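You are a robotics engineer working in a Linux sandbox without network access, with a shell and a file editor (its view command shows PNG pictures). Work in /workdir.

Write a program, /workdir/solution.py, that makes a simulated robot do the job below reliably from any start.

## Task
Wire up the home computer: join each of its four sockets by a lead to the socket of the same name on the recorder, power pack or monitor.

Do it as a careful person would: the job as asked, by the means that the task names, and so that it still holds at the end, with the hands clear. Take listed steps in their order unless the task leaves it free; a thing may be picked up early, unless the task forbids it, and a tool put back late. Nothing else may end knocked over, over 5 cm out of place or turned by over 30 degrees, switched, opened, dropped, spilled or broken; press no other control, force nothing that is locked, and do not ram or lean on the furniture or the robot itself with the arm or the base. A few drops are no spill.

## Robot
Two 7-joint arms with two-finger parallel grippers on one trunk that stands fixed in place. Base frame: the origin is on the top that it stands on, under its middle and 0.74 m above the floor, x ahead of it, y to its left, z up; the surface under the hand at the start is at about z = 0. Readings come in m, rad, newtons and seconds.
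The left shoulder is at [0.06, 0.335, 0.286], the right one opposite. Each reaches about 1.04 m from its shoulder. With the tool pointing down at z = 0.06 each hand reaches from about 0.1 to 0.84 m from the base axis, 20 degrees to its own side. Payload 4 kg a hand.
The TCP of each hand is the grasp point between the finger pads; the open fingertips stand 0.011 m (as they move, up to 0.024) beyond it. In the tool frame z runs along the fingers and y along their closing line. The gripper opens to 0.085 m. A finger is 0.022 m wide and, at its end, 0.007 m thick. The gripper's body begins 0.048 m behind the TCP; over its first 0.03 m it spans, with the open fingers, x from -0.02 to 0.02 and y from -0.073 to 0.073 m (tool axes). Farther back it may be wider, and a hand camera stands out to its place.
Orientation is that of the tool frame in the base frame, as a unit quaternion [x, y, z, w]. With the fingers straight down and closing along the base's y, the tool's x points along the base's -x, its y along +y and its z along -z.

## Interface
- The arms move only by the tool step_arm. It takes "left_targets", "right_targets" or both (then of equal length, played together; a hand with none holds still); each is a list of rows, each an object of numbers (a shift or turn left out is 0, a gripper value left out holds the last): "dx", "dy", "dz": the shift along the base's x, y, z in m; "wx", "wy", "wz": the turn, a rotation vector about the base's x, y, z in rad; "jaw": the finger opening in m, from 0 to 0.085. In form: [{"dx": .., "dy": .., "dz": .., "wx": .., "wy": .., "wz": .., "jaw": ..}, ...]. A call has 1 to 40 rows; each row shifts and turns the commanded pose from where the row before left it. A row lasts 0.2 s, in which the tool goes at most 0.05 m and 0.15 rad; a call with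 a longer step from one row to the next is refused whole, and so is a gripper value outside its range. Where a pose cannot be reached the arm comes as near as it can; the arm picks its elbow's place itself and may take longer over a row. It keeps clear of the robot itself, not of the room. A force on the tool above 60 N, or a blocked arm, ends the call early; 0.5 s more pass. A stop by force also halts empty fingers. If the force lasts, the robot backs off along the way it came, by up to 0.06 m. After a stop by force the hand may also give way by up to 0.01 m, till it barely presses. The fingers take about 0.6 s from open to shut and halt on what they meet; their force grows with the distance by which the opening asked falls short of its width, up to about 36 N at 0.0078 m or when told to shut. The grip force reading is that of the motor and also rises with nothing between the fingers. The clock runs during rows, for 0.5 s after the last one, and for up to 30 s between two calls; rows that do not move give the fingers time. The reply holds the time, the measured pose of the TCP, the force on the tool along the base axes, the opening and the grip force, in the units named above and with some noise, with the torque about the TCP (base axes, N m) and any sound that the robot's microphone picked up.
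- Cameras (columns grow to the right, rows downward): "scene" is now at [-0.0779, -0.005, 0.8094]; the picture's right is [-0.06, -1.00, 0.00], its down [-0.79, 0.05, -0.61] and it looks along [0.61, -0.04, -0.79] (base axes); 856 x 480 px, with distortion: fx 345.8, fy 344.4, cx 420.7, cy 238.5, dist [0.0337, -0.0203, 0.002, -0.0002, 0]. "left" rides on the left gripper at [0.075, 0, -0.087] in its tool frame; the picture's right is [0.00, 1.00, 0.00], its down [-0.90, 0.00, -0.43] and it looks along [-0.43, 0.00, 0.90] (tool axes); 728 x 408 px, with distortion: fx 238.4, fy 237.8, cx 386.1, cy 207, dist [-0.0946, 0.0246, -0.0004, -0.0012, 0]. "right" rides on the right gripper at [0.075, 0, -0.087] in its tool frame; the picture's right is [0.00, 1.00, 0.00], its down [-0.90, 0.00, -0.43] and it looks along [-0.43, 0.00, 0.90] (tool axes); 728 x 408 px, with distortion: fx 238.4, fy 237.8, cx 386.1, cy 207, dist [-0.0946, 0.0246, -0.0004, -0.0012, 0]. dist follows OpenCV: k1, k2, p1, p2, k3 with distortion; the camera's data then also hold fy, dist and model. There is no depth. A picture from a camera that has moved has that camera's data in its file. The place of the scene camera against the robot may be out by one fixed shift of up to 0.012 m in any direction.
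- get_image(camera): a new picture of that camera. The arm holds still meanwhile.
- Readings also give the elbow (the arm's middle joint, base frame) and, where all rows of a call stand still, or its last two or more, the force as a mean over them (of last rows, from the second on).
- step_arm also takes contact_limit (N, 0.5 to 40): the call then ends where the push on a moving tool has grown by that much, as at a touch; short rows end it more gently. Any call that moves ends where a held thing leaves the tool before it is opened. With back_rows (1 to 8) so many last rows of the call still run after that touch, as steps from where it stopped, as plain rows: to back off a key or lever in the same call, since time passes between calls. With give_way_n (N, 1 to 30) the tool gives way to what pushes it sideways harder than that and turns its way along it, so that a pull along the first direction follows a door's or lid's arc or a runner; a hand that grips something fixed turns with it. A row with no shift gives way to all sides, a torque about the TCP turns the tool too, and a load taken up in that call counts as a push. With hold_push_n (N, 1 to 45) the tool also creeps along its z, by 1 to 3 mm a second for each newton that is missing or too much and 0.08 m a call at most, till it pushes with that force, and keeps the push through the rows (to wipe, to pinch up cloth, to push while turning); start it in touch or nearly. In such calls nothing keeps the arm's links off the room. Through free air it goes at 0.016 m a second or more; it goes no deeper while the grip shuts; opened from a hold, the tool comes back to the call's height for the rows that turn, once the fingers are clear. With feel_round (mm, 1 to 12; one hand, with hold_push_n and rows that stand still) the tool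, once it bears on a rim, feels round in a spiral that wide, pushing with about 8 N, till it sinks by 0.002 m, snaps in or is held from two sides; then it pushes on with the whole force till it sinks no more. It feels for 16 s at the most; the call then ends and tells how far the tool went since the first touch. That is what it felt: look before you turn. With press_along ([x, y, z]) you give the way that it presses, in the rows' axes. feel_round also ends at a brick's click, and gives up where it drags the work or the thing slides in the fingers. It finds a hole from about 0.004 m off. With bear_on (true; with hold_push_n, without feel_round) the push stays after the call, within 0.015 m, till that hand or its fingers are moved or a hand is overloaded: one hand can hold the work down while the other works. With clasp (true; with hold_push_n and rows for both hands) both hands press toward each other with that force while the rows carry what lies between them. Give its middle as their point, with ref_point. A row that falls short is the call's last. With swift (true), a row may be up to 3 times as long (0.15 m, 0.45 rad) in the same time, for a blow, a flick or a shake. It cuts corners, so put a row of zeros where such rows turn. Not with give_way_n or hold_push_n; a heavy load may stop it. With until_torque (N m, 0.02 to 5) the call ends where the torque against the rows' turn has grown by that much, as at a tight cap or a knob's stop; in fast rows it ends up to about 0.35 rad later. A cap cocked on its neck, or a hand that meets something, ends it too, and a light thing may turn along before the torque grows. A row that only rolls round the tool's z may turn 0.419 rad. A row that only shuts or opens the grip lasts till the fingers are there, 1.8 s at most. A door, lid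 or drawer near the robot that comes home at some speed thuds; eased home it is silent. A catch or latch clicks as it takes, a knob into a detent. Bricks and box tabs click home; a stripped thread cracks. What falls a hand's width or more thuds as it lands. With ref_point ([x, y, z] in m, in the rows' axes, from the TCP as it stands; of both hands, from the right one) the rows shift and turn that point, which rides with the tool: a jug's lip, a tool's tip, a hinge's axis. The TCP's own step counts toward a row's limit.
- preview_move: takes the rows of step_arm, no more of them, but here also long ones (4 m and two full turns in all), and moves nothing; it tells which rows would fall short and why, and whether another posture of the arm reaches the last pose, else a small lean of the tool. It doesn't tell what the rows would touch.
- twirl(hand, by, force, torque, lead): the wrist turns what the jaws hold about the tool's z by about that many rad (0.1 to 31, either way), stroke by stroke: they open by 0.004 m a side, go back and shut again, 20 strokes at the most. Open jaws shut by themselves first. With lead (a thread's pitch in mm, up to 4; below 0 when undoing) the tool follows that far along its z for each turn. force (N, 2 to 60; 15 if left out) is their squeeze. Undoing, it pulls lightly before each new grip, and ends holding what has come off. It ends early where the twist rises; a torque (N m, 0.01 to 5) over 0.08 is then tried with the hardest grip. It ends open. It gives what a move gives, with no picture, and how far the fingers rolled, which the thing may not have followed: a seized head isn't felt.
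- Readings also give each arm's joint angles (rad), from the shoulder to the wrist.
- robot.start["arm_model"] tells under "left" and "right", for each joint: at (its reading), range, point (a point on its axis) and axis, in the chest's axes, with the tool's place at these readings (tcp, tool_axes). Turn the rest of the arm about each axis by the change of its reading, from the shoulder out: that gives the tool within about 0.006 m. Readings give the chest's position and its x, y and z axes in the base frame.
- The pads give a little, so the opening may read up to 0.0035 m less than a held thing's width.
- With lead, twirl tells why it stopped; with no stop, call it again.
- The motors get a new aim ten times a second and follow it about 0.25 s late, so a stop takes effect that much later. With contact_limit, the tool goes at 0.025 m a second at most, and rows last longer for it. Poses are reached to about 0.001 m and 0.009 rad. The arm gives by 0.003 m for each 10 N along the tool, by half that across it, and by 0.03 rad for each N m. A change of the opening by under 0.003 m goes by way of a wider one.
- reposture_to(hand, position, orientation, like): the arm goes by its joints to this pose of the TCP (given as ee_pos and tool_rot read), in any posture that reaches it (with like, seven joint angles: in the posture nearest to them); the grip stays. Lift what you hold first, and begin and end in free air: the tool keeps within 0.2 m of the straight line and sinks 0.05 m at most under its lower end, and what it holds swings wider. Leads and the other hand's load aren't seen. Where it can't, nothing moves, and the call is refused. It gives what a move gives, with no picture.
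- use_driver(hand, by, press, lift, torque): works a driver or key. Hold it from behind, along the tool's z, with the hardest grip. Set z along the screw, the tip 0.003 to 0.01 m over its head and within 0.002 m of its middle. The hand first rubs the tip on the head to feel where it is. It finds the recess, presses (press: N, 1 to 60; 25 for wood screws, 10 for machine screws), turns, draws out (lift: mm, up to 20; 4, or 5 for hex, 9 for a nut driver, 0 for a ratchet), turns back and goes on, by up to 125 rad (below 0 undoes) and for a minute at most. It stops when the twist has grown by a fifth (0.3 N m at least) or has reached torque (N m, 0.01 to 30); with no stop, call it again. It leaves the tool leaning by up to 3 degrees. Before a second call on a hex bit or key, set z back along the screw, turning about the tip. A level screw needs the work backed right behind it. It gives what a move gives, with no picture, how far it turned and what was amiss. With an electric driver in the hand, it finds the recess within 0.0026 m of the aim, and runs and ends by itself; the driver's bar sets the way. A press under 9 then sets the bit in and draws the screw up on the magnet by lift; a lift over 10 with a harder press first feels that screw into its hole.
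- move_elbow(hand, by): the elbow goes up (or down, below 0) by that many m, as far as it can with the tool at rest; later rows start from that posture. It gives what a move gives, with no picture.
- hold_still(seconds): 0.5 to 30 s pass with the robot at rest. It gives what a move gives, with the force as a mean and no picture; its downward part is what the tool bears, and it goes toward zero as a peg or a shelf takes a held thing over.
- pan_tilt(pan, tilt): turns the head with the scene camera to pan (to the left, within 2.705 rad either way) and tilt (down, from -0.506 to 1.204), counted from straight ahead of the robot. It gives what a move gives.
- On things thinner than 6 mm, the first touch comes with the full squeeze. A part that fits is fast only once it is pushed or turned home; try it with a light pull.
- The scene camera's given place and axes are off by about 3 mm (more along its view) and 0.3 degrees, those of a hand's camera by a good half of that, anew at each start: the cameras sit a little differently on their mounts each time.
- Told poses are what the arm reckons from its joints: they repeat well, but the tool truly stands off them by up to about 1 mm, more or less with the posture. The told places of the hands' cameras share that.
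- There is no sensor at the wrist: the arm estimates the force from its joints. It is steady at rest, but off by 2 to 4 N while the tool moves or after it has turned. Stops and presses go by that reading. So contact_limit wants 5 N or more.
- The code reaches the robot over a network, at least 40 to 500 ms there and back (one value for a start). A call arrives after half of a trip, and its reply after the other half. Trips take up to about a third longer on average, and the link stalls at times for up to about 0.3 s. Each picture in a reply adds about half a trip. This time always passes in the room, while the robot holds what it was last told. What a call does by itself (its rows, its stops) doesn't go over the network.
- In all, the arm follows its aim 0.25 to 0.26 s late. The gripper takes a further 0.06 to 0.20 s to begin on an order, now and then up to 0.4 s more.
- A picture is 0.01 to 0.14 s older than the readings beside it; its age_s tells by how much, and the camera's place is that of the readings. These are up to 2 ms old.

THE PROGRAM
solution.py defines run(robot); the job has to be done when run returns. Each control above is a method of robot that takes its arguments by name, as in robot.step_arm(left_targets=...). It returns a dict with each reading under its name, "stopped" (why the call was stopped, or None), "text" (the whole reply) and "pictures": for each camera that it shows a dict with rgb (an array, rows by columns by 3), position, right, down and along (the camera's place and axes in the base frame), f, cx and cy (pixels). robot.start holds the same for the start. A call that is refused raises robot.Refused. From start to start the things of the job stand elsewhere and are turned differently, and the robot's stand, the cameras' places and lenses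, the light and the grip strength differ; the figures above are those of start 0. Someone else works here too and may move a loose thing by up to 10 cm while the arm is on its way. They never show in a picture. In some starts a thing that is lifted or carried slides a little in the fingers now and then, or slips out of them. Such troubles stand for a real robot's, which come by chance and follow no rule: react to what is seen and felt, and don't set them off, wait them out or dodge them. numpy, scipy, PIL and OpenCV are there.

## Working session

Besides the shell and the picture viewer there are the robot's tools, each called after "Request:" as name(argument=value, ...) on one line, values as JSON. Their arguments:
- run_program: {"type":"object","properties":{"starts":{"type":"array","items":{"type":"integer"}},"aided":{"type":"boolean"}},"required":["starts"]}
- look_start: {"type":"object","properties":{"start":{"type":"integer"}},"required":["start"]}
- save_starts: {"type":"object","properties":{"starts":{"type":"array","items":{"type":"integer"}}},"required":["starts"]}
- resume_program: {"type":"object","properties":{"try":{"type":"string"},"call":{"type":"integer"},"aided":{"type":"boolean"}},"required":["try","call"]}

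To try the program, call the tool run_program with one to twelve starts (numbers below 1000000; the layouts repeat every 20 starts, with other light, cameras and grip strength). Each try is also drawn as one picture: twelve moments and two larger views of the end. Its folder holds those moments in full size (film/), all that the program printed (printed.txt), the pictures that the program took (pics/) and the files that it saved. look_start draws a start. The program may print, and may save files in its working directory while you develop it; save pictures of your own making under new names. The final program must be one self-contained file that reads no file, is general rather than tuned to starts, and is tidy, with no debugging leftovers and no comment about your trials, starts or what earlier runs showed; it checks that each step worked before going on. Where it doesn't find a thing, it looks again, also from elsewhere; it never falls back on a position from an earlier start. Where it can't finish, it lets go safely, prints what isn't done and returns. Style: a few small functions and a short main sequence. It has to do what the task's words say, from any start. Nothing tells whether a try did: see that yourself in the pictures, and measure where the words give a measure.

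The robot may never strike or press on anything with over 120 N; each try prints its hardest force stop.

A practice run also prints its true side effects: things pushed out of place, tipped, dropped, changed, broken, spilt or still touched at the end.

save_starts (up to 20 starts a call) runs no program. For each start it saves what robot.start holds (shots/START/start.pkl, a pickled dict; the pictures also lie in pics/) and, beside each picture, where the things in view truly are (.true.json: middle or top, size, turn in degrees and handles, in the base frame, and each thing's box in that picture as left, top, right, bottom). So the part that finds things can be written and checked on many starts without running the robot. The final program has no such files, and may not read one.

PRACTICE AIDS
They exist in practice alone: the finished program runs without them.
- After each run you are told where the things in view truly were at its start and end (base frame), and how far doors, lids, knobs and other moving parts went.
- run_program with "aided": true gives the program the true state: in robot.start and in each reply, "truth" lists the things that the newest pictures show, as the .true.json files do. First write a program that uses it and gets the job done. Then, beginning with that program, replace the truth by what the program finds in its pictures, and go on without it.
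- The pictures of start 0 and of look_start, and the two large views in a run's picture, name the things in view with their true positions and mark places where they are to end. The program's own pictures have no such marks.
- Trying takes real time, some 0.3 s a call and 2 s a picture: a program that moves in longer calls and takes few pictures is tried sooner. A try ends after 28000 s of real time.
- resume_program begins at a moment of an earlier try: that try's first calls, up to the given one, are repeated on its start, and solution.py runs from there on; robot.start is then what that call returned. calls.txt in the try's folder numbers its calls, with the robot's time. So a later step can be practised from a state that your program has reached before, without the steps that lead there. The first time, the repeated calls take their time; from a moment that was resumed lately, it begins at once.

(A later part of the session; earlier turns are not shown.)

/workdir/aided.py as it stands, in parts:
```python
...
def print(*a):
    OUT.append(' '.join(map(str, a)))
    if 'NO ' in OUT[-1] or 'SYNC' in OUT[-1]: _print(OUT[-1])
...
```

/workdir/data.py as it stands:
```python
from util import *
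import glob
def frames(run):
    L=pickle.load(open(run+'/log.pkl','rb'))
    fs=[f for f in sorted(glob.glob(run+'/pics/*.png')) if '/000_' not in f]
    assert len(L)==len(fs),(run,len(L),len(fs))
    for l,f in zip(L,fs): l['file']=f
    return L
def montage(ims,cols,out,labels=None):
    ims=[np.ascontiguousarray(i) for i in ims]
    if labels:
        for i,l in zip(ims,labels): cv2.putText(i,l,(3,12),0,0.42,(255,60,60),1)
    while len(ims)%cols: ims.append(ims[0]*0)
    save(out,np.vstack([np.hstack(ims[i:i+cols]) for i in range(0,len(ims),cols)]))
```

```bash
cd /workdir; grep -n -B14 -A30 "no plug is seen" runs/031_start51/out.txt | cut -c1-230 | head -70; cat tmp/v.py
```

```text
474-## loose_plugs [Plug(VIDEO [0.667 0.313] yaw=-60 tilt=0.0 fit=0.47 crowd=0.159 clear=False)]
475-## next_job [Plug(VIDEO [0.667 0.313] yaw=-60 tilt=0.0 fit=0.47 crowd=0.159 clear=False), Socket(VIDEO [0.415 0.337] -1.5 open)]
476-372 r park/travel            t=593.1 at=[ 0.4999 -0.3296  0.2798] cmd=[ -65.4 -119.2   59.1] short=[ 0.1 -0.4  0.2] F=[0.8, -0.8, 2.0] w=0.0851    E [ 0.199 -0.33   0.683]
477-373 l inspect/travel         t=595.3 at=[0.4747 0.3366 0.0993] cmd=[ -86.6  230.7 -120.4] short=[ 0.6 -0.6  0.5] F=[-0.6, -0.1, -0.8] w=0.0851    E [0.311 0.323 0.623]
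478-374 picture left work/inspect 
479-## inspect Socket(VIDEO [0.415 0.337] -2.0 open)
480-375 l hover/travel           t=598.4 at=[0.6679 0.312  0.0864] cmd=[192.8 -24.5 -13.3] short=[-0.4  0.1 -0.4] F=[-0.3, -0.1, 1.5] w=0.0499    E [0.393 0.352 0.542]
481-376 picture left work/hover 
482-## hover Plug(yellow [0.667 0.313] yaw=-60 tilt=0.0 fit=0.47 crowd=0.159 clear=False)
483-377 l loose_plugs/travel     t=601.7 at=[0.5622 0.1038 0.2198] cmd=[-105.9 -207.   133.6] short=[-0.2  1.2  0.2] F=[1.0, -0.4, 0.2] w=0.0849    E [0.312 0.222 0.605]
484-378 picture left work/loose_plugs 
485-379 r loose_plugs/travel     t=604.6 at=[ 0.5646 -0.2108  0.2206] cmd=[ 65.1 119.6 -59.8] short=[ 0.4  0.6 -0.6] F=[-0.4, 0.8, -0.3] w=0.0851    E [ 0.304 -0.279  0.625]
486-380 picture right work/loose_plugs 
487-## loose_plugs []
488:SETBACK in next_job no plug is seen for the open sockets
489-381 l recover/straighten_up  t=606.0 at=[0.5622 0.104  0.2198] cmd=[0 0 0] short=[0.  0.  0.1] F=[1.6, -0.3, 0.6] w=0.0849 ['left hand out of reach, approached as far as the arm can: row 1']  [0.424, 0.707, 0.045, 1.114, -0.06
490-382 l rise/set_jaw           t=606.8 at=[0.5622 0.104  0.2198] cmd=[0 0 0] short=[0. 0. 0.] F=[1.7, -0.3, 0.8] w=0.0849    E [0.312 0.223 0.606]
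491-383 l rise/travel            t=613.2 at=[0.5623 0.1039 0.3601] cmd=[  0.    0.  140.2] short=[-0.1  0.1 -0.1] F=[-1.4, -0.7, 0.4] w=0.0849    E [0.278 0.232 0.632]
492-384 l recover/straighten_up  t=615.3 at=[0.4996 0.3003 0.3602] cmd=[0 0 0] short=[  62.7 -196.4   -0.1] F=[-1.0, -1.6, 0.0] w=0.0851   [0.082, 0.305, 0.028, 1.319, -0.01, 1.517, -0.061] E [0.187 0.325 0.687]
493-385 r recover/straighten_up  t=616.2 at=[ 0.5646 -0.2106  0.2206] cmd=[0 0 0] short=[0.  0.1 0. ] F=[0.0, 1.0, -0.2] w=0.0851 ['right hand out of reach, approached as far as the arm can: row 1']  [0.227, 0.635, 0.021, 1.246, -
494-386 r rise/set_jaw           t=617.0 at=[ 0.5646 -0.2106  0.2206] cmd=[0 0 0] short=[0. 0. 0.] F=[0.0, 1.0, -0.1] w=0.0851    E [ 0.304 -0.279  0.625]
495-387 r rise/travel            t=624.1 at=[ 0.5644 -0.2096  0.3601] cmd=[  0.    0.  139.4] short=[ 0.2 -1.  -0.1] F=[-1.1, -1.3, -0.9] w=0.0851    E [ 0.259 -0.285  0.654]
496-388 r recover/straighten_up  t=625.6 at=[ 0.4994 -0.3002  0.3604] cmd=[0 0 0] short=[65.  90.6 -0.3] F=[-0.3, 0.0, -0.6] w=0.0851   [0.098, 0.3, 0.047, 1.326, -0.014, 1.51, -0.054] E [ 0.185 -0.323  0.688]
497-389 l survey/travel          t=628.0 at=[0.5404 0.2795 0.1396] cmd=[  40.4  -20.3 -220.2] short=[ 0.  -0.1  0.3] F=[-0.7, -0.8, -1.8] w=0.0849    E [0.421 0.305 0.501]
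498-390 picture left survey 
499-391 l survey/travel          t=632.7 at=[0.5381 0.0805 0.1404] cmd=[  -1.8 -199.     0.4] short=[ 0.5  0.  -0.4] F=[-1.7, -2.0, -1.2] w=0.0849    E [0.426 0.2   0.448]
500-392 picture left survey 
501-393 l park/travel            t=637.5 at=[0.4992 0.3306 0.2806] cmd=[-38.1 249.5 139.6] short=[ 0.8 -0.6 -0.6] F=[-0.6, -0.5, -1.1] w=0.0851    E [0.2   0.332 0.683]
502-394 r survey/travel          t=640.5 at=[ 0.5404 -0.09    0.1399] cmd=[  40.6  210.2 -220.4] short=[ 0.4  0.6 -0.5] F=[0.3, 0.2, -1.1] w=0.0851    E [ 0.43  -0.209  0.446]
503-395 picture right survey 
504-396 r survey/travel          t=645.3 at=[ 0.54   -0.2699  0.139 ] cmd=[  -0.4 -180.     0.1] short=[ 0.  -0.1  1. ] F=[-0.3, -0.8, -0.3] w=0.0851    E [ 0.421 -0.306  0.5  ]
505-397 picture right survey 
506-## survey [Socket(VIDEO [0.402 0.051] 0.0 F), Socket(VIDEO [0.414 0.338] 0.0 open), Socket(EAR [ 0.407 -0.096] 0.0 F), Socket(MIC [ 0.406 -0.155] 0.0 F), Socket(EAR [ 0.408 -0.324] 0.0 F), Socket(POWER [0.402 0.16 ] 0.0 F), So
507-398 r loose_plugs/travel     t=649.3 at=[ 0.5668 -0.1491  0.2207] cmd=[ 27.  120.4  81. ] short=[ 0.2 -0.4 -0.7] F=[0.5, 1.0, -0.9] w=0.0851    E [ 0.314 -0.256  0.613]
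508-399 picture right work/loose_plugs 
509-400 l loose_plugs/travel     t=651.9 at=[0.5654 0.165  0.2198] cmd=[  65.3 -165.1  -60.6] short=[-0.7  0.1 -0.1] F=[0.0, -0.2, -0.6] w=0.0849    E [0.31  0.259 0.617]
510-401 picture left work/loose_plugs 
511-## loose_plugs [Plug(VIDEO [0.5125 0.3735] yaw=-20 tilt=0.0 fit=0.81 crowd=0.031 clear=False)]
512-## next_job [Plug(VIDEO [0.5125 0.3735] yaw=-20 tilt=0.0 fit=0.81 crowd=0.031 clear=False), Socket(VIDEO [0.414 0.338] 0.0 open)]
513-402 r park/travel            t=654.3 at=[ 0.5009 -0.33    0.2801] cmd=[ -66.8 -180.9   59.3] short=[-0.7 -0.9 -0.4] F=[-0.1, -0.7, 0.4] w=0.0851    E [ 0.2   -0.335  0.683]
514-403 l inspect/travel         t=656.4 at=[0.474  0.3386 0.1002] cmd=[ -91.4  173.  -119.8] short=[-0.2 -0.2  0. ] F=[-1.3, 0.5, -0.9] w=0.0849    E [0.31  0.339 0.624]
515-404 picture left work/inspect 
516-## inspect Socket(VIDEO [0.415 0.337] -1.5 open)
517-405 l hover/travel           t=658.4 at=[0.5135 0.3729 0.0862] cmd=[ 39.4  34.6 -14.2] short=[-0.1  0.3 -0.2] F=[-2.4, 0.2, 1.2] w=0.0499    E [0.301 0.371 0.628]
518-406 picture left work/hover 
import sys; sys.path.insert(0,'/workdir')
from data import *
r=sys.argv[1]; ns=[int(x) for x in sys.argv[2:]]
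L={l['n']:l for l in frames(r)}
montage([load(L[n]['file'])['rgb'] for n in ns],2,'tmp/a.png',[f"{n} {L[n]['tag']}" for n in ns])
```

```bash
cd /workdir; awk 'length>120' main.py; python3 -m pyflakes main.py 2>&1 | head; cp main.py main_v8.py; cp main.py solution.py; md5sum solution.py; python3 -c "import solution; print('ok')"
```

```text
python3.13: No module named pyflakes
536f905664121774b15aef9234b2a0c7  solution.py
ok
```

Request:
run_program(starts=[61240,61241,61242,61243,61244,61245,61246,61247,61248,61249])

```text
start 61240: the program ran to its end; ended at 441 s after 281 calls; force stops 0; side effects: none; picture: runs/032_start61240/film.png
truly, at the start (base frame, m): white lead middle [0.665, -0.245, -0.003]; white plug middle [0.556, -0.112, 0.006], turned 83.0 degrees; white plug middle [0.528, -0.348, 0.006], turned 83.0 degrees; grey lead middle [0.635, -0.221, 0.003]; grey plug middle [0.543, -0.155, 0.006], turned 90.0 degrees; grey plug middle [0.542, -0.285, 0.006], turned 90.0 degrees; blue lead middle [0.647, 0.074, 0.002]; blue plug middle [0.494, 0.01, 0.006], turned 65.0 degrees; blue plug middle [0.616, 0.224, 0.006], turned 67.0 degrees; yellow lead middle [0.658, 0.155, -0.001]; yellow plug middle [0.571, -0.069, 0.006], turned 111.0 degrees; yellow plug middle [0.474, 0.312, 0.006], turned 101.0 degrees; data recorder middle [0.295, -0.297, 0.033], turned 90.0 degrees; power resistor middle [0.448, -0.515, 0.115], turned 98.0 degrees; power pack middle [0.335, 0.156, 0.031], turned 89.0 degrees; test monitor middle [0.297, 0.314, 0.095], turned 90.0 degrees
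truly, at the end (base frame, m): white lead middle [0.545, -0.216, 0.013]; white plug middle [0.42, -0.097, 0.032], turned 90.0 degrees; white plug middle [0.419, -0.328, 0.032], turned 90.0 degrees; grey lead middle [0.511, -0.212, 0.018]; grey plug middle [0.419, -0.156, 0.032], turned 90.0 degrees; grey plug middle [0.419, -0.268, 0.032], turned 90.0 degrees; blue lead middle [0.552, 0.074, 0.014]; blue plug middle [0.421, -0.007, 0.032], turned 90.0 degrees; blue plug middle [0.46, 0.153, 0.032], turned 89.0 degrees; yellow lead middle [0.564, 0.176, 0.012]; yellow plug middle [0.421, 0.053, 0.032], turned 89.0 degrees; yellow plug middle [0.424, 0.315, 0.032], turned 91.0 degrees; power resistor middle [0.448, -0.515, 0.115], turned 98.0 degrees; test monitor middle [0.297, 0.314, 0.095], turned 90.0 degrees; fuse middle [0.45, -0.585, 0.113], turned -175.0 degrees; data recorder middle [0.294, -0.298, 0.033], turned 90.0 degrees
All four leads are plugged in.

start 61241: the program ran to its end; ended at 508 s after 300 calls; force stops 0; side effects: none; picture: runs/032_start61241/film.png
truly, at the start (base frame, m): white lead middle [0.637, -0.236, 0.002]; white plug middle [0.512, -0.115, 0.006], turned 90.0 degrees; white plug middle [0.511, -0.355, 0.006], turned 90.0 degrees; grey lead middle [0.616, -0.287, 0.003]; grey plug middle [0.554, -0.193, 0.006], turned 69.0 degrees; grey plug middle [0.506, -0.314, 0.006], turned 69.0 degrees; blue lead middle [0.684, 0.063, -0.004]; blue plug middle [0.617, -0.082, 0.006], turned 104.0 degrees; blue plug middle [0.556, 0.159, 0.006], turned 104.0 degrees; yellow lead middle [0.66, 0.136, 0.002]; yellow plug middle [0.539, -0.076, 0.006], turned 90.0 degrees; yellow plug middle [0.54, 0.319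, 0.006], turned 90.0 degrees; power pack middle [0.3, 0.165, 0.031], turned 89.0 degrees; test monitor middle [0.307, 0.332, 0.095], turned 89.0 degrees; home computer middle [0.299, -0.059, 0.032], turned 91.0 degrees; power resistor middle [0.448, -0.515, 0.115], turned 98.0 degrees
truly, at the end (base frame, m): white lead middle [0.547, -0.218, 0.012]; white plug middle [0.419, -0.105, 0.032], turned 90.0 degrees; white plug middle [0.423, -0.329, 0.032], turned 92.0 degrees; grey lead middle [0.512, -0.215, 0.018]; grey plug middle [0.419, -0.165, 0.032], turned 90.0 degrees; grey plug middle [0.42, -0.269, 0.032], turned 92.0 degrees; blue lead middle [0.535, 0.075, 0.014]; blue plug middle [0.422, -0.015, 0.032], turned 90.0 degrees; blue plug middle [0.426, 0.164, 0.032], turned 90.0 degrees; yellow lead middle [0.574, 0.187, 0.012]; yellow plug middle [0.421, 0.045, 0.032], turned 90.0 degrees; yellow plug middle [0.434, 0.329, 0.032], turned 88.0 degrees; power resistor middle [0.448, -0.515, 0.115], turned 98.0 degrees; test monitor middle [0.307, 0.332, 0.095], turned 89.0 degrees; fuse middle [0.45, -0.585, 0.113], turned -175.0 degrees; data recorder middle [0.296, -0.303, 0.033], turned 92.0 degrees
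All four leads are plugged in.

start 61242: the program ran to its end; ended at 562 s after 294 calls; force stops 0; side effects: none; picture: runs/032_start61242/film.png
truly, at the start (base frame, m): white lead middle [0.602, -0.26, 0.002]; white plug middle [0.493, -0.125, 0.006], turned 83.0 degrees; white plug middle [0.464, -0.363, 0.006], turned 83.0 degrees; grey lead middle [0.578, -0.247, 0.003]; grey plug middle [0.49, -0.177, 0.006], turned 86.0 degrees; grey plug middle [0.482, -0.306, 0.006], turned 86.0 degrees; blue lead middle [0.62, 0.211, 0.005]; blue plug middle [0.586, 0.052, 0.007], turned 120.0 degrees; blue plug middle [0.473, 0.272, 0.006], turned 116.0 degrees; yellow lead middle [0.613, 0.171, 0.002]; yellow plug middle [0.483, -0.029, 0.006], turned 91.0 degrees; yellow plug middle [0.479, 0.366, 0.006], turned 86.0 degrees; power pack middle [0.313, 0.166, 0.031], turned 93.0 degrees; data recorder middle [0.304, -0.299, 0.033], turned 94.0 degrees; power resistor middle [0.448, -0.515, 0.115], turned 98.0 degrees; test monitor middle [0.305, 0.335, 0.095], turned 87.0 degrees
truly, at the end (base frame, m): white lead middle [0.554, -0.208, 0.012]; white plug middle [0.429, -0.095, 0.032], turned 89.0 degrees; white plug middle [0.426, -0.32, 0.032], turned 94.0 degrees; grey lead middle [0.517, -0.207, 0.018]; grey plug middle [0.428, -0.155, 0.032], turned 90.0 degrees; grey plug middle [0.422, -0.26, 0.032], turned 94.0 degrees; blue lead middle [0.545, 0.083, 0.014]; blue plug middle [0.432, -0.005, 0.032], turned 89.0 degrees; blue plug middle [0.438, 0.173, 0.032], turned 93.0 degrees; yellow lead middle [0.586, 0.184, 0.01]; yellow plug middle [0.432, 0.055, 0.032], turned 89.0 degrees; yellow plug middle [0.431, 0.327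, 0.032], turned 87.0 degrees; power resistor middle [0.448, -0.515, 0.115], turned 98.0 degrees; test monitor middle [0.305, 0.335, 0.095], turned 87.0 degrees; fuse middle [0.45, -0.585, 0.113], turned -175.0 degrees; data recorder middle [0.299, -0.3, 0.033], turned 94.0 degrees
All four leads are plugged in.

start 61243: the program ran to its end; ended at 501 s after 275 calls; force stops 0; side effects: none; picture: runs/032_start61243/film.png
truly, at the start (base frame, m): white lead middle [0.665, -0.277, 0.002]; white plug middle [0.527, -0.172, 0.006], turned 97.0 degrees; white plug middle [0.555, -0.411, 0.006], turned 97.0 degrees; grey lead middle [0.635, -0.327, 0.003]; grey plug middle [0.592, -0.223, 0.006], turned 58.0 degrees; grey plug middle [0.523, -0.333, 0.006], turned 58.0 degrees; blue lead middle [0.665, 0.064, 0.002]; blue plug middle [0.54, -0.037, 0.006], turned 78.0 degrees; blue plug middle [0.592, 0.207, 0.006], turned 78.0 degrees; yellow lead middle [0.693, 0.08, 0.002]; yellow plug middle [0.581, -0.131, 0.006], turned 96.0 degrees; yellow plug middle [0.538, 0.262, 0.006], turned 96.0 degrees; power pack middle [0.373, 0.109, 0.031], turned 93.0 degrees; test monitor middle [0.351, 0.294, 0.095], turned 86.0 degrees; data recorder middle [0.355, -0.351, 0.033], turned 98.0 degrees; power resistor middle [0.498, -0.565, 0.115], turned 98.0 degrees
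truly, at the end (base frame, m): white lead middle [0.602, -0.253, 0.012]; white plug middle [0.469, -0.147, 0.032], turned 90.0 degrees; white plug middle [0.482, -0.367, 0.032], turned 98.0 degrees; grey lead middle [0.563, -0.252, 0.018]; grey plug middle [0.469, -0.207, 0.032], turned 90.0 degrees; grey plug middle [0.472, -0.308, 0.032], turned 97.0 degrees; blue lead middle [0.594, 0.029, 0.014]; blue plug middle [0.471, -0.057, 0.032], turned 89.0 degrees; blue plug middle [0.498, 0.118, 0.032], turned 94.0 degrees; yellow lead middle [0.628, 0.127, 0.01]; yellow plug middle [0.471, 0.003, 0.032], turned 90.0 degrees; yellow plug middle [0.477, 0.285, 0.032], turned 86.0 degrees; test monitor middle [0.351, 0.294, 0.095], turned 86.0 degrees; power resistor middle [0.498, -0.565, 0.115], turned 98.0 degrees; data recorder middle [0.352, -0.353, 0.033], turned 97.0 degrees; power pack middle [0.371, 0.109, 0.031], turned 94.0 degrees
All four leads are plugged in.

start 61244: the program ran to its end; ended at 545 s after 278 calls; force stops 0; side effects: none; picture: runs/032_start61244/film.png
truly, at the start (base frame, m): white lead middle [0.606, -0.271, 0.002]; white plug middle [0.487, -0.145, 0.006], turned 87.0 degrees; white plug middle [0.475, -0.385, 0.006], turned 87.0 degrees; grey lead middle [0.599, -0.274, 0.003]; grey plug middle [0.509, -0.207, 0.006], turned 89.0 degrees; grey plug middle [0.506, -0.337, 0.006], turned 89.0 degrees; blue lead middle [0.657, 0.107, 0.002]; blue plug middle [0.573, -0.028, 0.006], turned 97.0 degrees; blue plug middle [0.539, 0.218, 0.006], turned 98.0 degrees; yellow lead middle [0.66, 0.109, -0.002]; yellow plug middle [0.534, -0.085, 0.006], turned 90.0 degrees; yellow plug middle [0.523, 0.308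, 0.006], turned 89.0 degrees; test monitor middle [0.317, 0.319, 0.095], turned 91.0 degrees; power pack middle [0.309, 0.152, 0.031], turned 90.0 degrees; data recorder middle [0.302, -0.305, 0.033], turned 94.0 degrees; home computer middle [0.3, -0.052, 0.032], turned 89.0 degrees
truly, at the end (base frame, m): white lead middle [0.547, -0.212, 0.012]; white plug middle [0.419, -0.096, 0.032], turned 90.0 degrees; white plug middle [0.424, -0.331, 0.032], turned 93.0 degrees; grey lead middle [0.513, -0.212, 0.018]; grey plug middle [0.421, -0.156, 0.032], turned 90.0 degrees; grey plug middle [0.421, -0.271, 0.032], turned 93.0 degrees; blue lead middle [0.54, 0.076, 0.015]; blue plug middle [0.421, -0.006, 0.032], turned 90.0 degrees; blue plug middle [0.432, 0.153, 0.032], turned 90.0 degrees; yellow lead middle [0.555, 0.133, 0.012]; yellow plug middle [0.421, 0.053, 0.032], turned 88.0 degrees; yellow plug middle [0.444, 0.323, 0.032], turned 91.0 degrees; power resistor middle [0.448, -0.515, 0.115], turned 98.0 degrees; test monitor middle [0.317, 0.319, 0.095], turned 91.0 degrees; fuse middle [0.45, -0.585, 0.113], turned -175.0 degrees; data recorder middle [0.297, -0.307, 0.033], turned 93.0 degrees
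All four leads are plugged in.

start 61245: the program ran to its end; ended at 506 s after 277 calls; force stops 0; side effects: none; picture: runs/032_start61245/film.png
truly, at the start (base frame, m): white lead middle [0.606, -0.282, -0.001]; white plug middle [0.487, -0.157, 0.006], turned 87.0 degrees; white plug middle [0.475, -0.395, 0.006], turned 87.0 degrees; grey lead middle [0.546, -0.308, 0.003]; grey plug middle [0.477, -0.219, 0.006], turned 73.0 degrees; grey plug middle [0.439, -0.343, 0.006], turned 73.0 degrees; blue lead middle [0.586, 0.119, 0.003]; blue plug middle [0.529, -0.03, 0.007], turned 109.0 degrees; blue plug middle [0.451, 0.207, 0.006], turned 109.0 degrees; yellow lead middle [0.557, 0.065, 0.003]; yellow plug middle [0.402, -0.117, 0.006], turned 83.0 degrees; yellow plug middle [0.449, 0.275, 0.006], turned 83.0 degrees; data recorder middle [0.26, -0.36, 0.033], turned 94.0 degrees; power resistor middle [0.398, -0.565, 0.115], turned 98.0 degrees; home computer middle [0.247, -0.104, 0.032], turned 91.0 degrees; power pack middle [0.268, 0.119, 0.031], turned 85.0 degrees
truly, at the end (base frame, m): white lead middle [0.497, -0.266, 0.012]; white plug middle [0.371, -0.148, 0.032], turned 91.0 degrees; white plug middle [0.373, -0.384, 0.032], turned 93.0 degrees; grey lead middle [0.463, -0.264, 0.019]; grey plug middle [0.372, -0.208, 0.032], turned 91.0 degrees; grey plug middle [0.371, -0.324, 0.032], turned 93.0 degrees; blue lead middle [0.494, 0.029, 0.014]; blue plug middle [0.372, -0.058, 0.032], turned 90.0 degrees; blue plug middle [0.394, 0.109, 0.032], turned 85.0 degrees; yellow lead middle [0.502, 0.085, 0.012]; yellow plug middle [0.371, 0.002, 0.032], turned 90.0 degrees; yellow plug middle [0.38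, 0.283, 0.032], turned 88.0 degrees; power resistor middle [0.398, -0.565, 0.115], turned 98.0 degrees; test monitor middle [0.253, 0.286, 0.095], turned 88.0 degrees; data recorder middle [0.247, -0.359, 0.033], turned 92.0 degrees; fuse middle [0.4, -0.635, 0.113], turned -175.0 degrees
All four leads are plugged in.

start 61246: the program ran to its end; ended at 518 s after 303 calls; force stops 0; side effects: none; picture: runs/032_start61246/film.png
truly, at the start (base frame, m): white lead middle [0.632, -0.351, 0.002]; white plug middle [0.551, -0.199, 0.006], turned 72.0 degrees; white plug middle [0.476, -0.427, 0.006], turned 72.0 degrees; grey lead middle [0.568, -0.272, 0.003]; grey plug middle [0.475, -0.205, 0.006], turned 91.0 degrees; grey plug middle [0.477, -0.335, 0.006], turned 91.0 degrees; blue lead middle [0.575, 0.116, 0.002]; blue plug middle [0.465, -0.001, 0.006], turned 86.0 degrees; blue plug middle [0.484, 0.248, 0.006], turned 86.0 degrees; yellow lead middle [0.661, 0.086, -0.01]; yellow plug middle [0.503, -0.094, 0.006], turned 86.0 degrees; yellow plug middle [0.551, 0.295, 0.006], turned 83.0 degrees; power pack middle [0.295, 0.115, 0.031], turned 90.0 degrees; test monitor middle [0.295, 0.273, 0.095], turned 90.0 degrees; data recorder middle [0.295, -0.347, 0.033], turned 90.0 degrees; power resistor middle [0.448, -0.565, 0.115], turned 98.0 degrees
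truly, at the end (base frame, m): white lead middle [0.545, -0.267, 0.012]; white plug middle [0.42, -0.151, 0.032], turned 90.0 degrees; white plug middle [0.419, -0.377, 0.032], turned 90.0 degrees; grey lead middle [0.511, -0.267, 0.018]; grey plug middle [0.419, -0.21, 0.032], turned 91.0 degrees; grey plug middle [0.419, -0.317, 0.032], turned 90.0 degrees; blue lead middle [0.531, 0.029, 0.014]; blue plug middle [0.421, -0.061, 0.032], turned 90.0 degrees; blue plug middle [0.421, 0.115, 0.032], turned 90.0 degrees; yellow lead middle [0.574, 0.121, 0.011]; yellow plug middle [0.421, -0.001, 0.032], turned 90.0 degrees; yellow plug middle [0.422, 0.273, 0.032], turned 90.0 degrees; test monitor middle [0.295, 0.273, 0.095], turned 90.0 degrees; power resistor middle [0.448, -0.565, 0.115], turned 98.0 degrees; data recorder middle [0.294, -0.347, 0.033], turned 90.0 degrees; fuse middle [0.45, -0.635, 0.113], turned -175.0 degrees
All four leads are plugged in.

start 61247: the program ran to its end; ended at 514 s after 320 calls; force stops 0; side effects: none; picture: runs/032_start61247/film.png
truly, at the start (base frame, m): white lead middle [0.686, -0.31, 0.002]; white plug middle [0.587, -0.168, 0.006], turned 79.0 degrees; white plug middle [0.539, -0.403, 0.006], turned 78.0 degrees; grey lead middle [0.624, -0.286, 0.003]; grey plug middle [0.529, -0.215, 0.006], turned 92.0 degrees; grey plug middle [0.534, -0.345, 0.006], turned 92.0 degrees; blue lead middle [0.657, 0.089, 0.004]; blue plug middle [0.535, -0.015, 0.006], turned 80.0 degrees; blue plug middle [0.581, 0.231, 0.006], turned 79.0 degrees; yellow lead middle [0.729, -0.01, -0.031]; yellow plug middle [0.606, -0.209, 0.006], turned 97.0 degrees; yellow plug middle [0.605, 0.177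, 0.006], turned 89.0 degrees; power pack middle [0.359, 0.115, 0.031], turned 88.0 degrees; test monitor middle [0.353, 0.278, 0.095], turned 91.0 degrees; data recorder middle [0.346, -0.359, 0.033], turned 91.0 degrees; home computer middle [0.359, -0.106, 0.032], turned 90.0 degrees
truly, at the end (base frame, m): white lead middle [0.602, -0.265, 0.012]; white plug middle [0.483, -0.149, 0.032], turned 91.0 degrees; white plug middle [0.472, -0.386, 0.032], turned 92.0 degrees; grey lead middle [0.567, -0.28, 0.018]; grey plug middle [0.483, -0.209, 0.032], turned 91.0 degrees; grey plug middle [0.47, -0.326, 0.032], turned 92.0 degrees; blue lead middle [0.593, 0.024, 0.014]; blue plug middle [0.483, -0.06, 0.032], turned 90.0 degrees; blue plug middle [0.484, 0.112, 0.032], turned 88.0 degrees; yellow lead middle [0.63, 0.129, 0.012]; yellow plug middle [0.482, 0.001, 0.033], turned 90.0 degrees; yellow plug middle [0.48, 0.28, 0.032], turned 90.0 degrees; test monitor middle [0.353, 0.278, 0.095], turned 91.0 degrees; power resistor middle [0.498, -0.565, 0.115], turned 98.0 degrees; data recorder middle [0.346, -0.359, 0.033], turned 91.0 degrees; power pack middle [0.356, 0.116, 0.031], turned 88.0 degrees
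All four leads are plugged in.

start 61248: the program ran to its end; ended at 559 s after 303 calls; force stops 0; side effects: none; picture: runs/032_start61248/film.png
truly, at the start (base frame, m): white lead middle [0.666, -0.255, 0.004]; white plug middle [0.524, -0.157, 0.006], turned 99.0 degrees; white plug middle [0.561, -0.393, 0.006], turned 99.0 degrees; grey lead middle [0.681, -0.221, 0.003]; grey plug middle [0.568, -0.217, 0.006], turned 124.0 degrees; grey plug middle [0.64, -0.325, 0.006], turned 123.0 degrees; blue lead middle [0.729, 0.042, -0.004]; blue plug middle [0.605, -0.075, 0.006], turned 88.0 degrees; blue plug middle [0.655, 0.175, 0.006], turned 85.0 degrees; yellow lead middle [0.679, 0.115, 0.002]; yellow plug middle [0.59, -0.109, 0.006], turned 105.0 degrees; yellow plug middle [0.518, 0.28, 0.006], turned 102.0 degrees; power pack middle [0.345, 0.115, 0.031], turned 90.0 degrees; test monitor middle [0.35, 0.293, 0.095], turned 87.0 degrees; home computer middle [0.345, -0.102, 0.032], turned 90.0 degrees; data recorder middle [0.358, -0.349, 0.033], turned 91.0 degrees
truly, at the end (base frame, m): white lead middle [0.596, -0.263, 0.012]; white plug middle [0.469, -0.148, 0.032], turned 90.0 degrees; white plug middle [0.472, -0.378, 0.032], turned 91.0 degrees; grey lead middle [0.562, -0.262, 0.018]; grey plug middle [0.469, -0.207, 0.032], turned 90.0 degrees; grey plug middle [0.47, -0.318, 0.032], turned 91.0 degrees; blue lead middle [0.584, 0.033, 0.016]; blue plug middle [0.471, -0.057, 0.032], turned 90.0 degrees; blue plug middle [0.472, 0.116, 0.032], turned 90.0 degrees; yellow lead middle [0.604, 0.123, 0.011]; yellow plug middle [0.471, 0.002, 0.032], turned 90.0 degrees; yellow plug middle [0.476, 0.286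, 0.032], turned 87.0 degrees; test monitor middle [0.35, 0.293, 0.095], turned 87.0 degrees; power resistor middle [0.498, -0.565, 0.115], turned 98.0 degrees; data recorder middle [0.346, -0.351, 0.033], turned 92.0 degrees; power pack middle [0.344, 0.116, 0.031], turned 90.0 degrees
All four leads are plugged in.

start 61249: the program ran to its end; ended at 502 s after 298 calls; force stops 0; side effects: none; picture: runs/032_start61249/film.png
truly, at the start (base frame, m): white lead middle [0.611, -0.259, 0.002]; white plug middle [0.506, -0.121, 0.006], turned 81.0 degrees; white plug middle [0.469, -0.358, 0.006], turned 81.0 degrees; grey lead middle [0.604, -0.235, 0.003]; grey plug middle [0.504, -0.183, 0.006], turned 98.0 degrees; grey plug middle [0.522, -0.312, 0.006], turned 98.0 degrees; blue lead middle [0.614, 0.136, 0.002]; blue plug middle [0.488, 0.036, 0.006], turned 77.0 degrees; blue plug middle [0.542, 0.28, 0.006], turned 78.0 degrees; yellow lead middle [0.638, 0.153, 0.002]; yellow plug middle [0.497, -0.039, 0.006], turned 88.0 degrees; yellow plug middle [0.511, 0.355, 0.006], turned 88.0 degrees; power pack middle [0.295, 0.165, 0.031], turned 90.0 degrees; data recorder middle [0.295, -0.298, 0.033], turned 90.0 degrees; test monitor middle [0.297, 0.324, 0.095], turned 89.0 degrees; power resistor middle [0.448, -0.515, 0.115], turned 98.0 degrees
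truly, at the end (base frame, m): white lead middle [0.546, -0.22, 0.012]; white plug middle [0.421, -0.101, 0.032], turned 89.0 degrees; white plug middle [0.419, -0.328, 0.032], turned 90.0 degrees; grey lead middle [0.512, -0.215, 0.018]; grey plug middle [0.421, -0.161, 0.032], turned 89.0 degrees; grey plug middle [0.419, -0.268, 0.032], turned 90.0 degrees; blue lead middle [0.534, 0.077, 0.014]; blue plug middle [0.426, -0.011, 0.032], turned 88.0 degrees; blue plug middle [0.421, 0.165, 0.032], turned 90.0 degrees; yellow lead middle [0.577, 0.168, 0.01]; yellow plug middle [0.427, 0.049, 0.032], turned 88.0 degrees; yellow plug middle [0.424, 0.322, 0.032], turned 89.0 degrees; power resistor middle [0.448, -0.515, 0.115], turned 98.0 degrees; test monitor middle [0.297, 0.324, 0.095], turned 89.0 degrees; fuse middle [0.45, -0.585, 0.113], turned -175.0 degrees; data recorder middle [0.294, -0.298, 0.033], turned 90.0 degrees
All four leads are plugged in.
```

```bash
cd /workdir; md5sum solution.py main.py; ls runs | tail -12; for d in runs/032_*; do echo $d $(cat $d/printed.txt); done
```

```text
536f905664121774b15aef9234b2a0c7  solution.py
536f905664121774b15aef9234b2a0c7  main.py
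031_start66
031_start68
032_start61240
032_start61241
032_start61242
032_start61243
032_start61244
032_start61245
032_start61246
032_start61247
032_start61248
032_start61249
runs/032_start61240 All four leads are plugged in.
runs/032_start61241 All four leads are plugged in.
runs/032_start61242 All four leads are plugged in.
runs/032_start61243 All four leads are plugged in.
runs/032_start61244 All four leads are plugged in.
runs/032_start61245 All four leads are plugged in.
runs/032_start61246 All four leads are plugged in.
runs/032_start61247 All four leads are plugged in.
runs/032_start61248 All four leads are plugged in.
runs/032_start61249 All four leads are plugged in.
```

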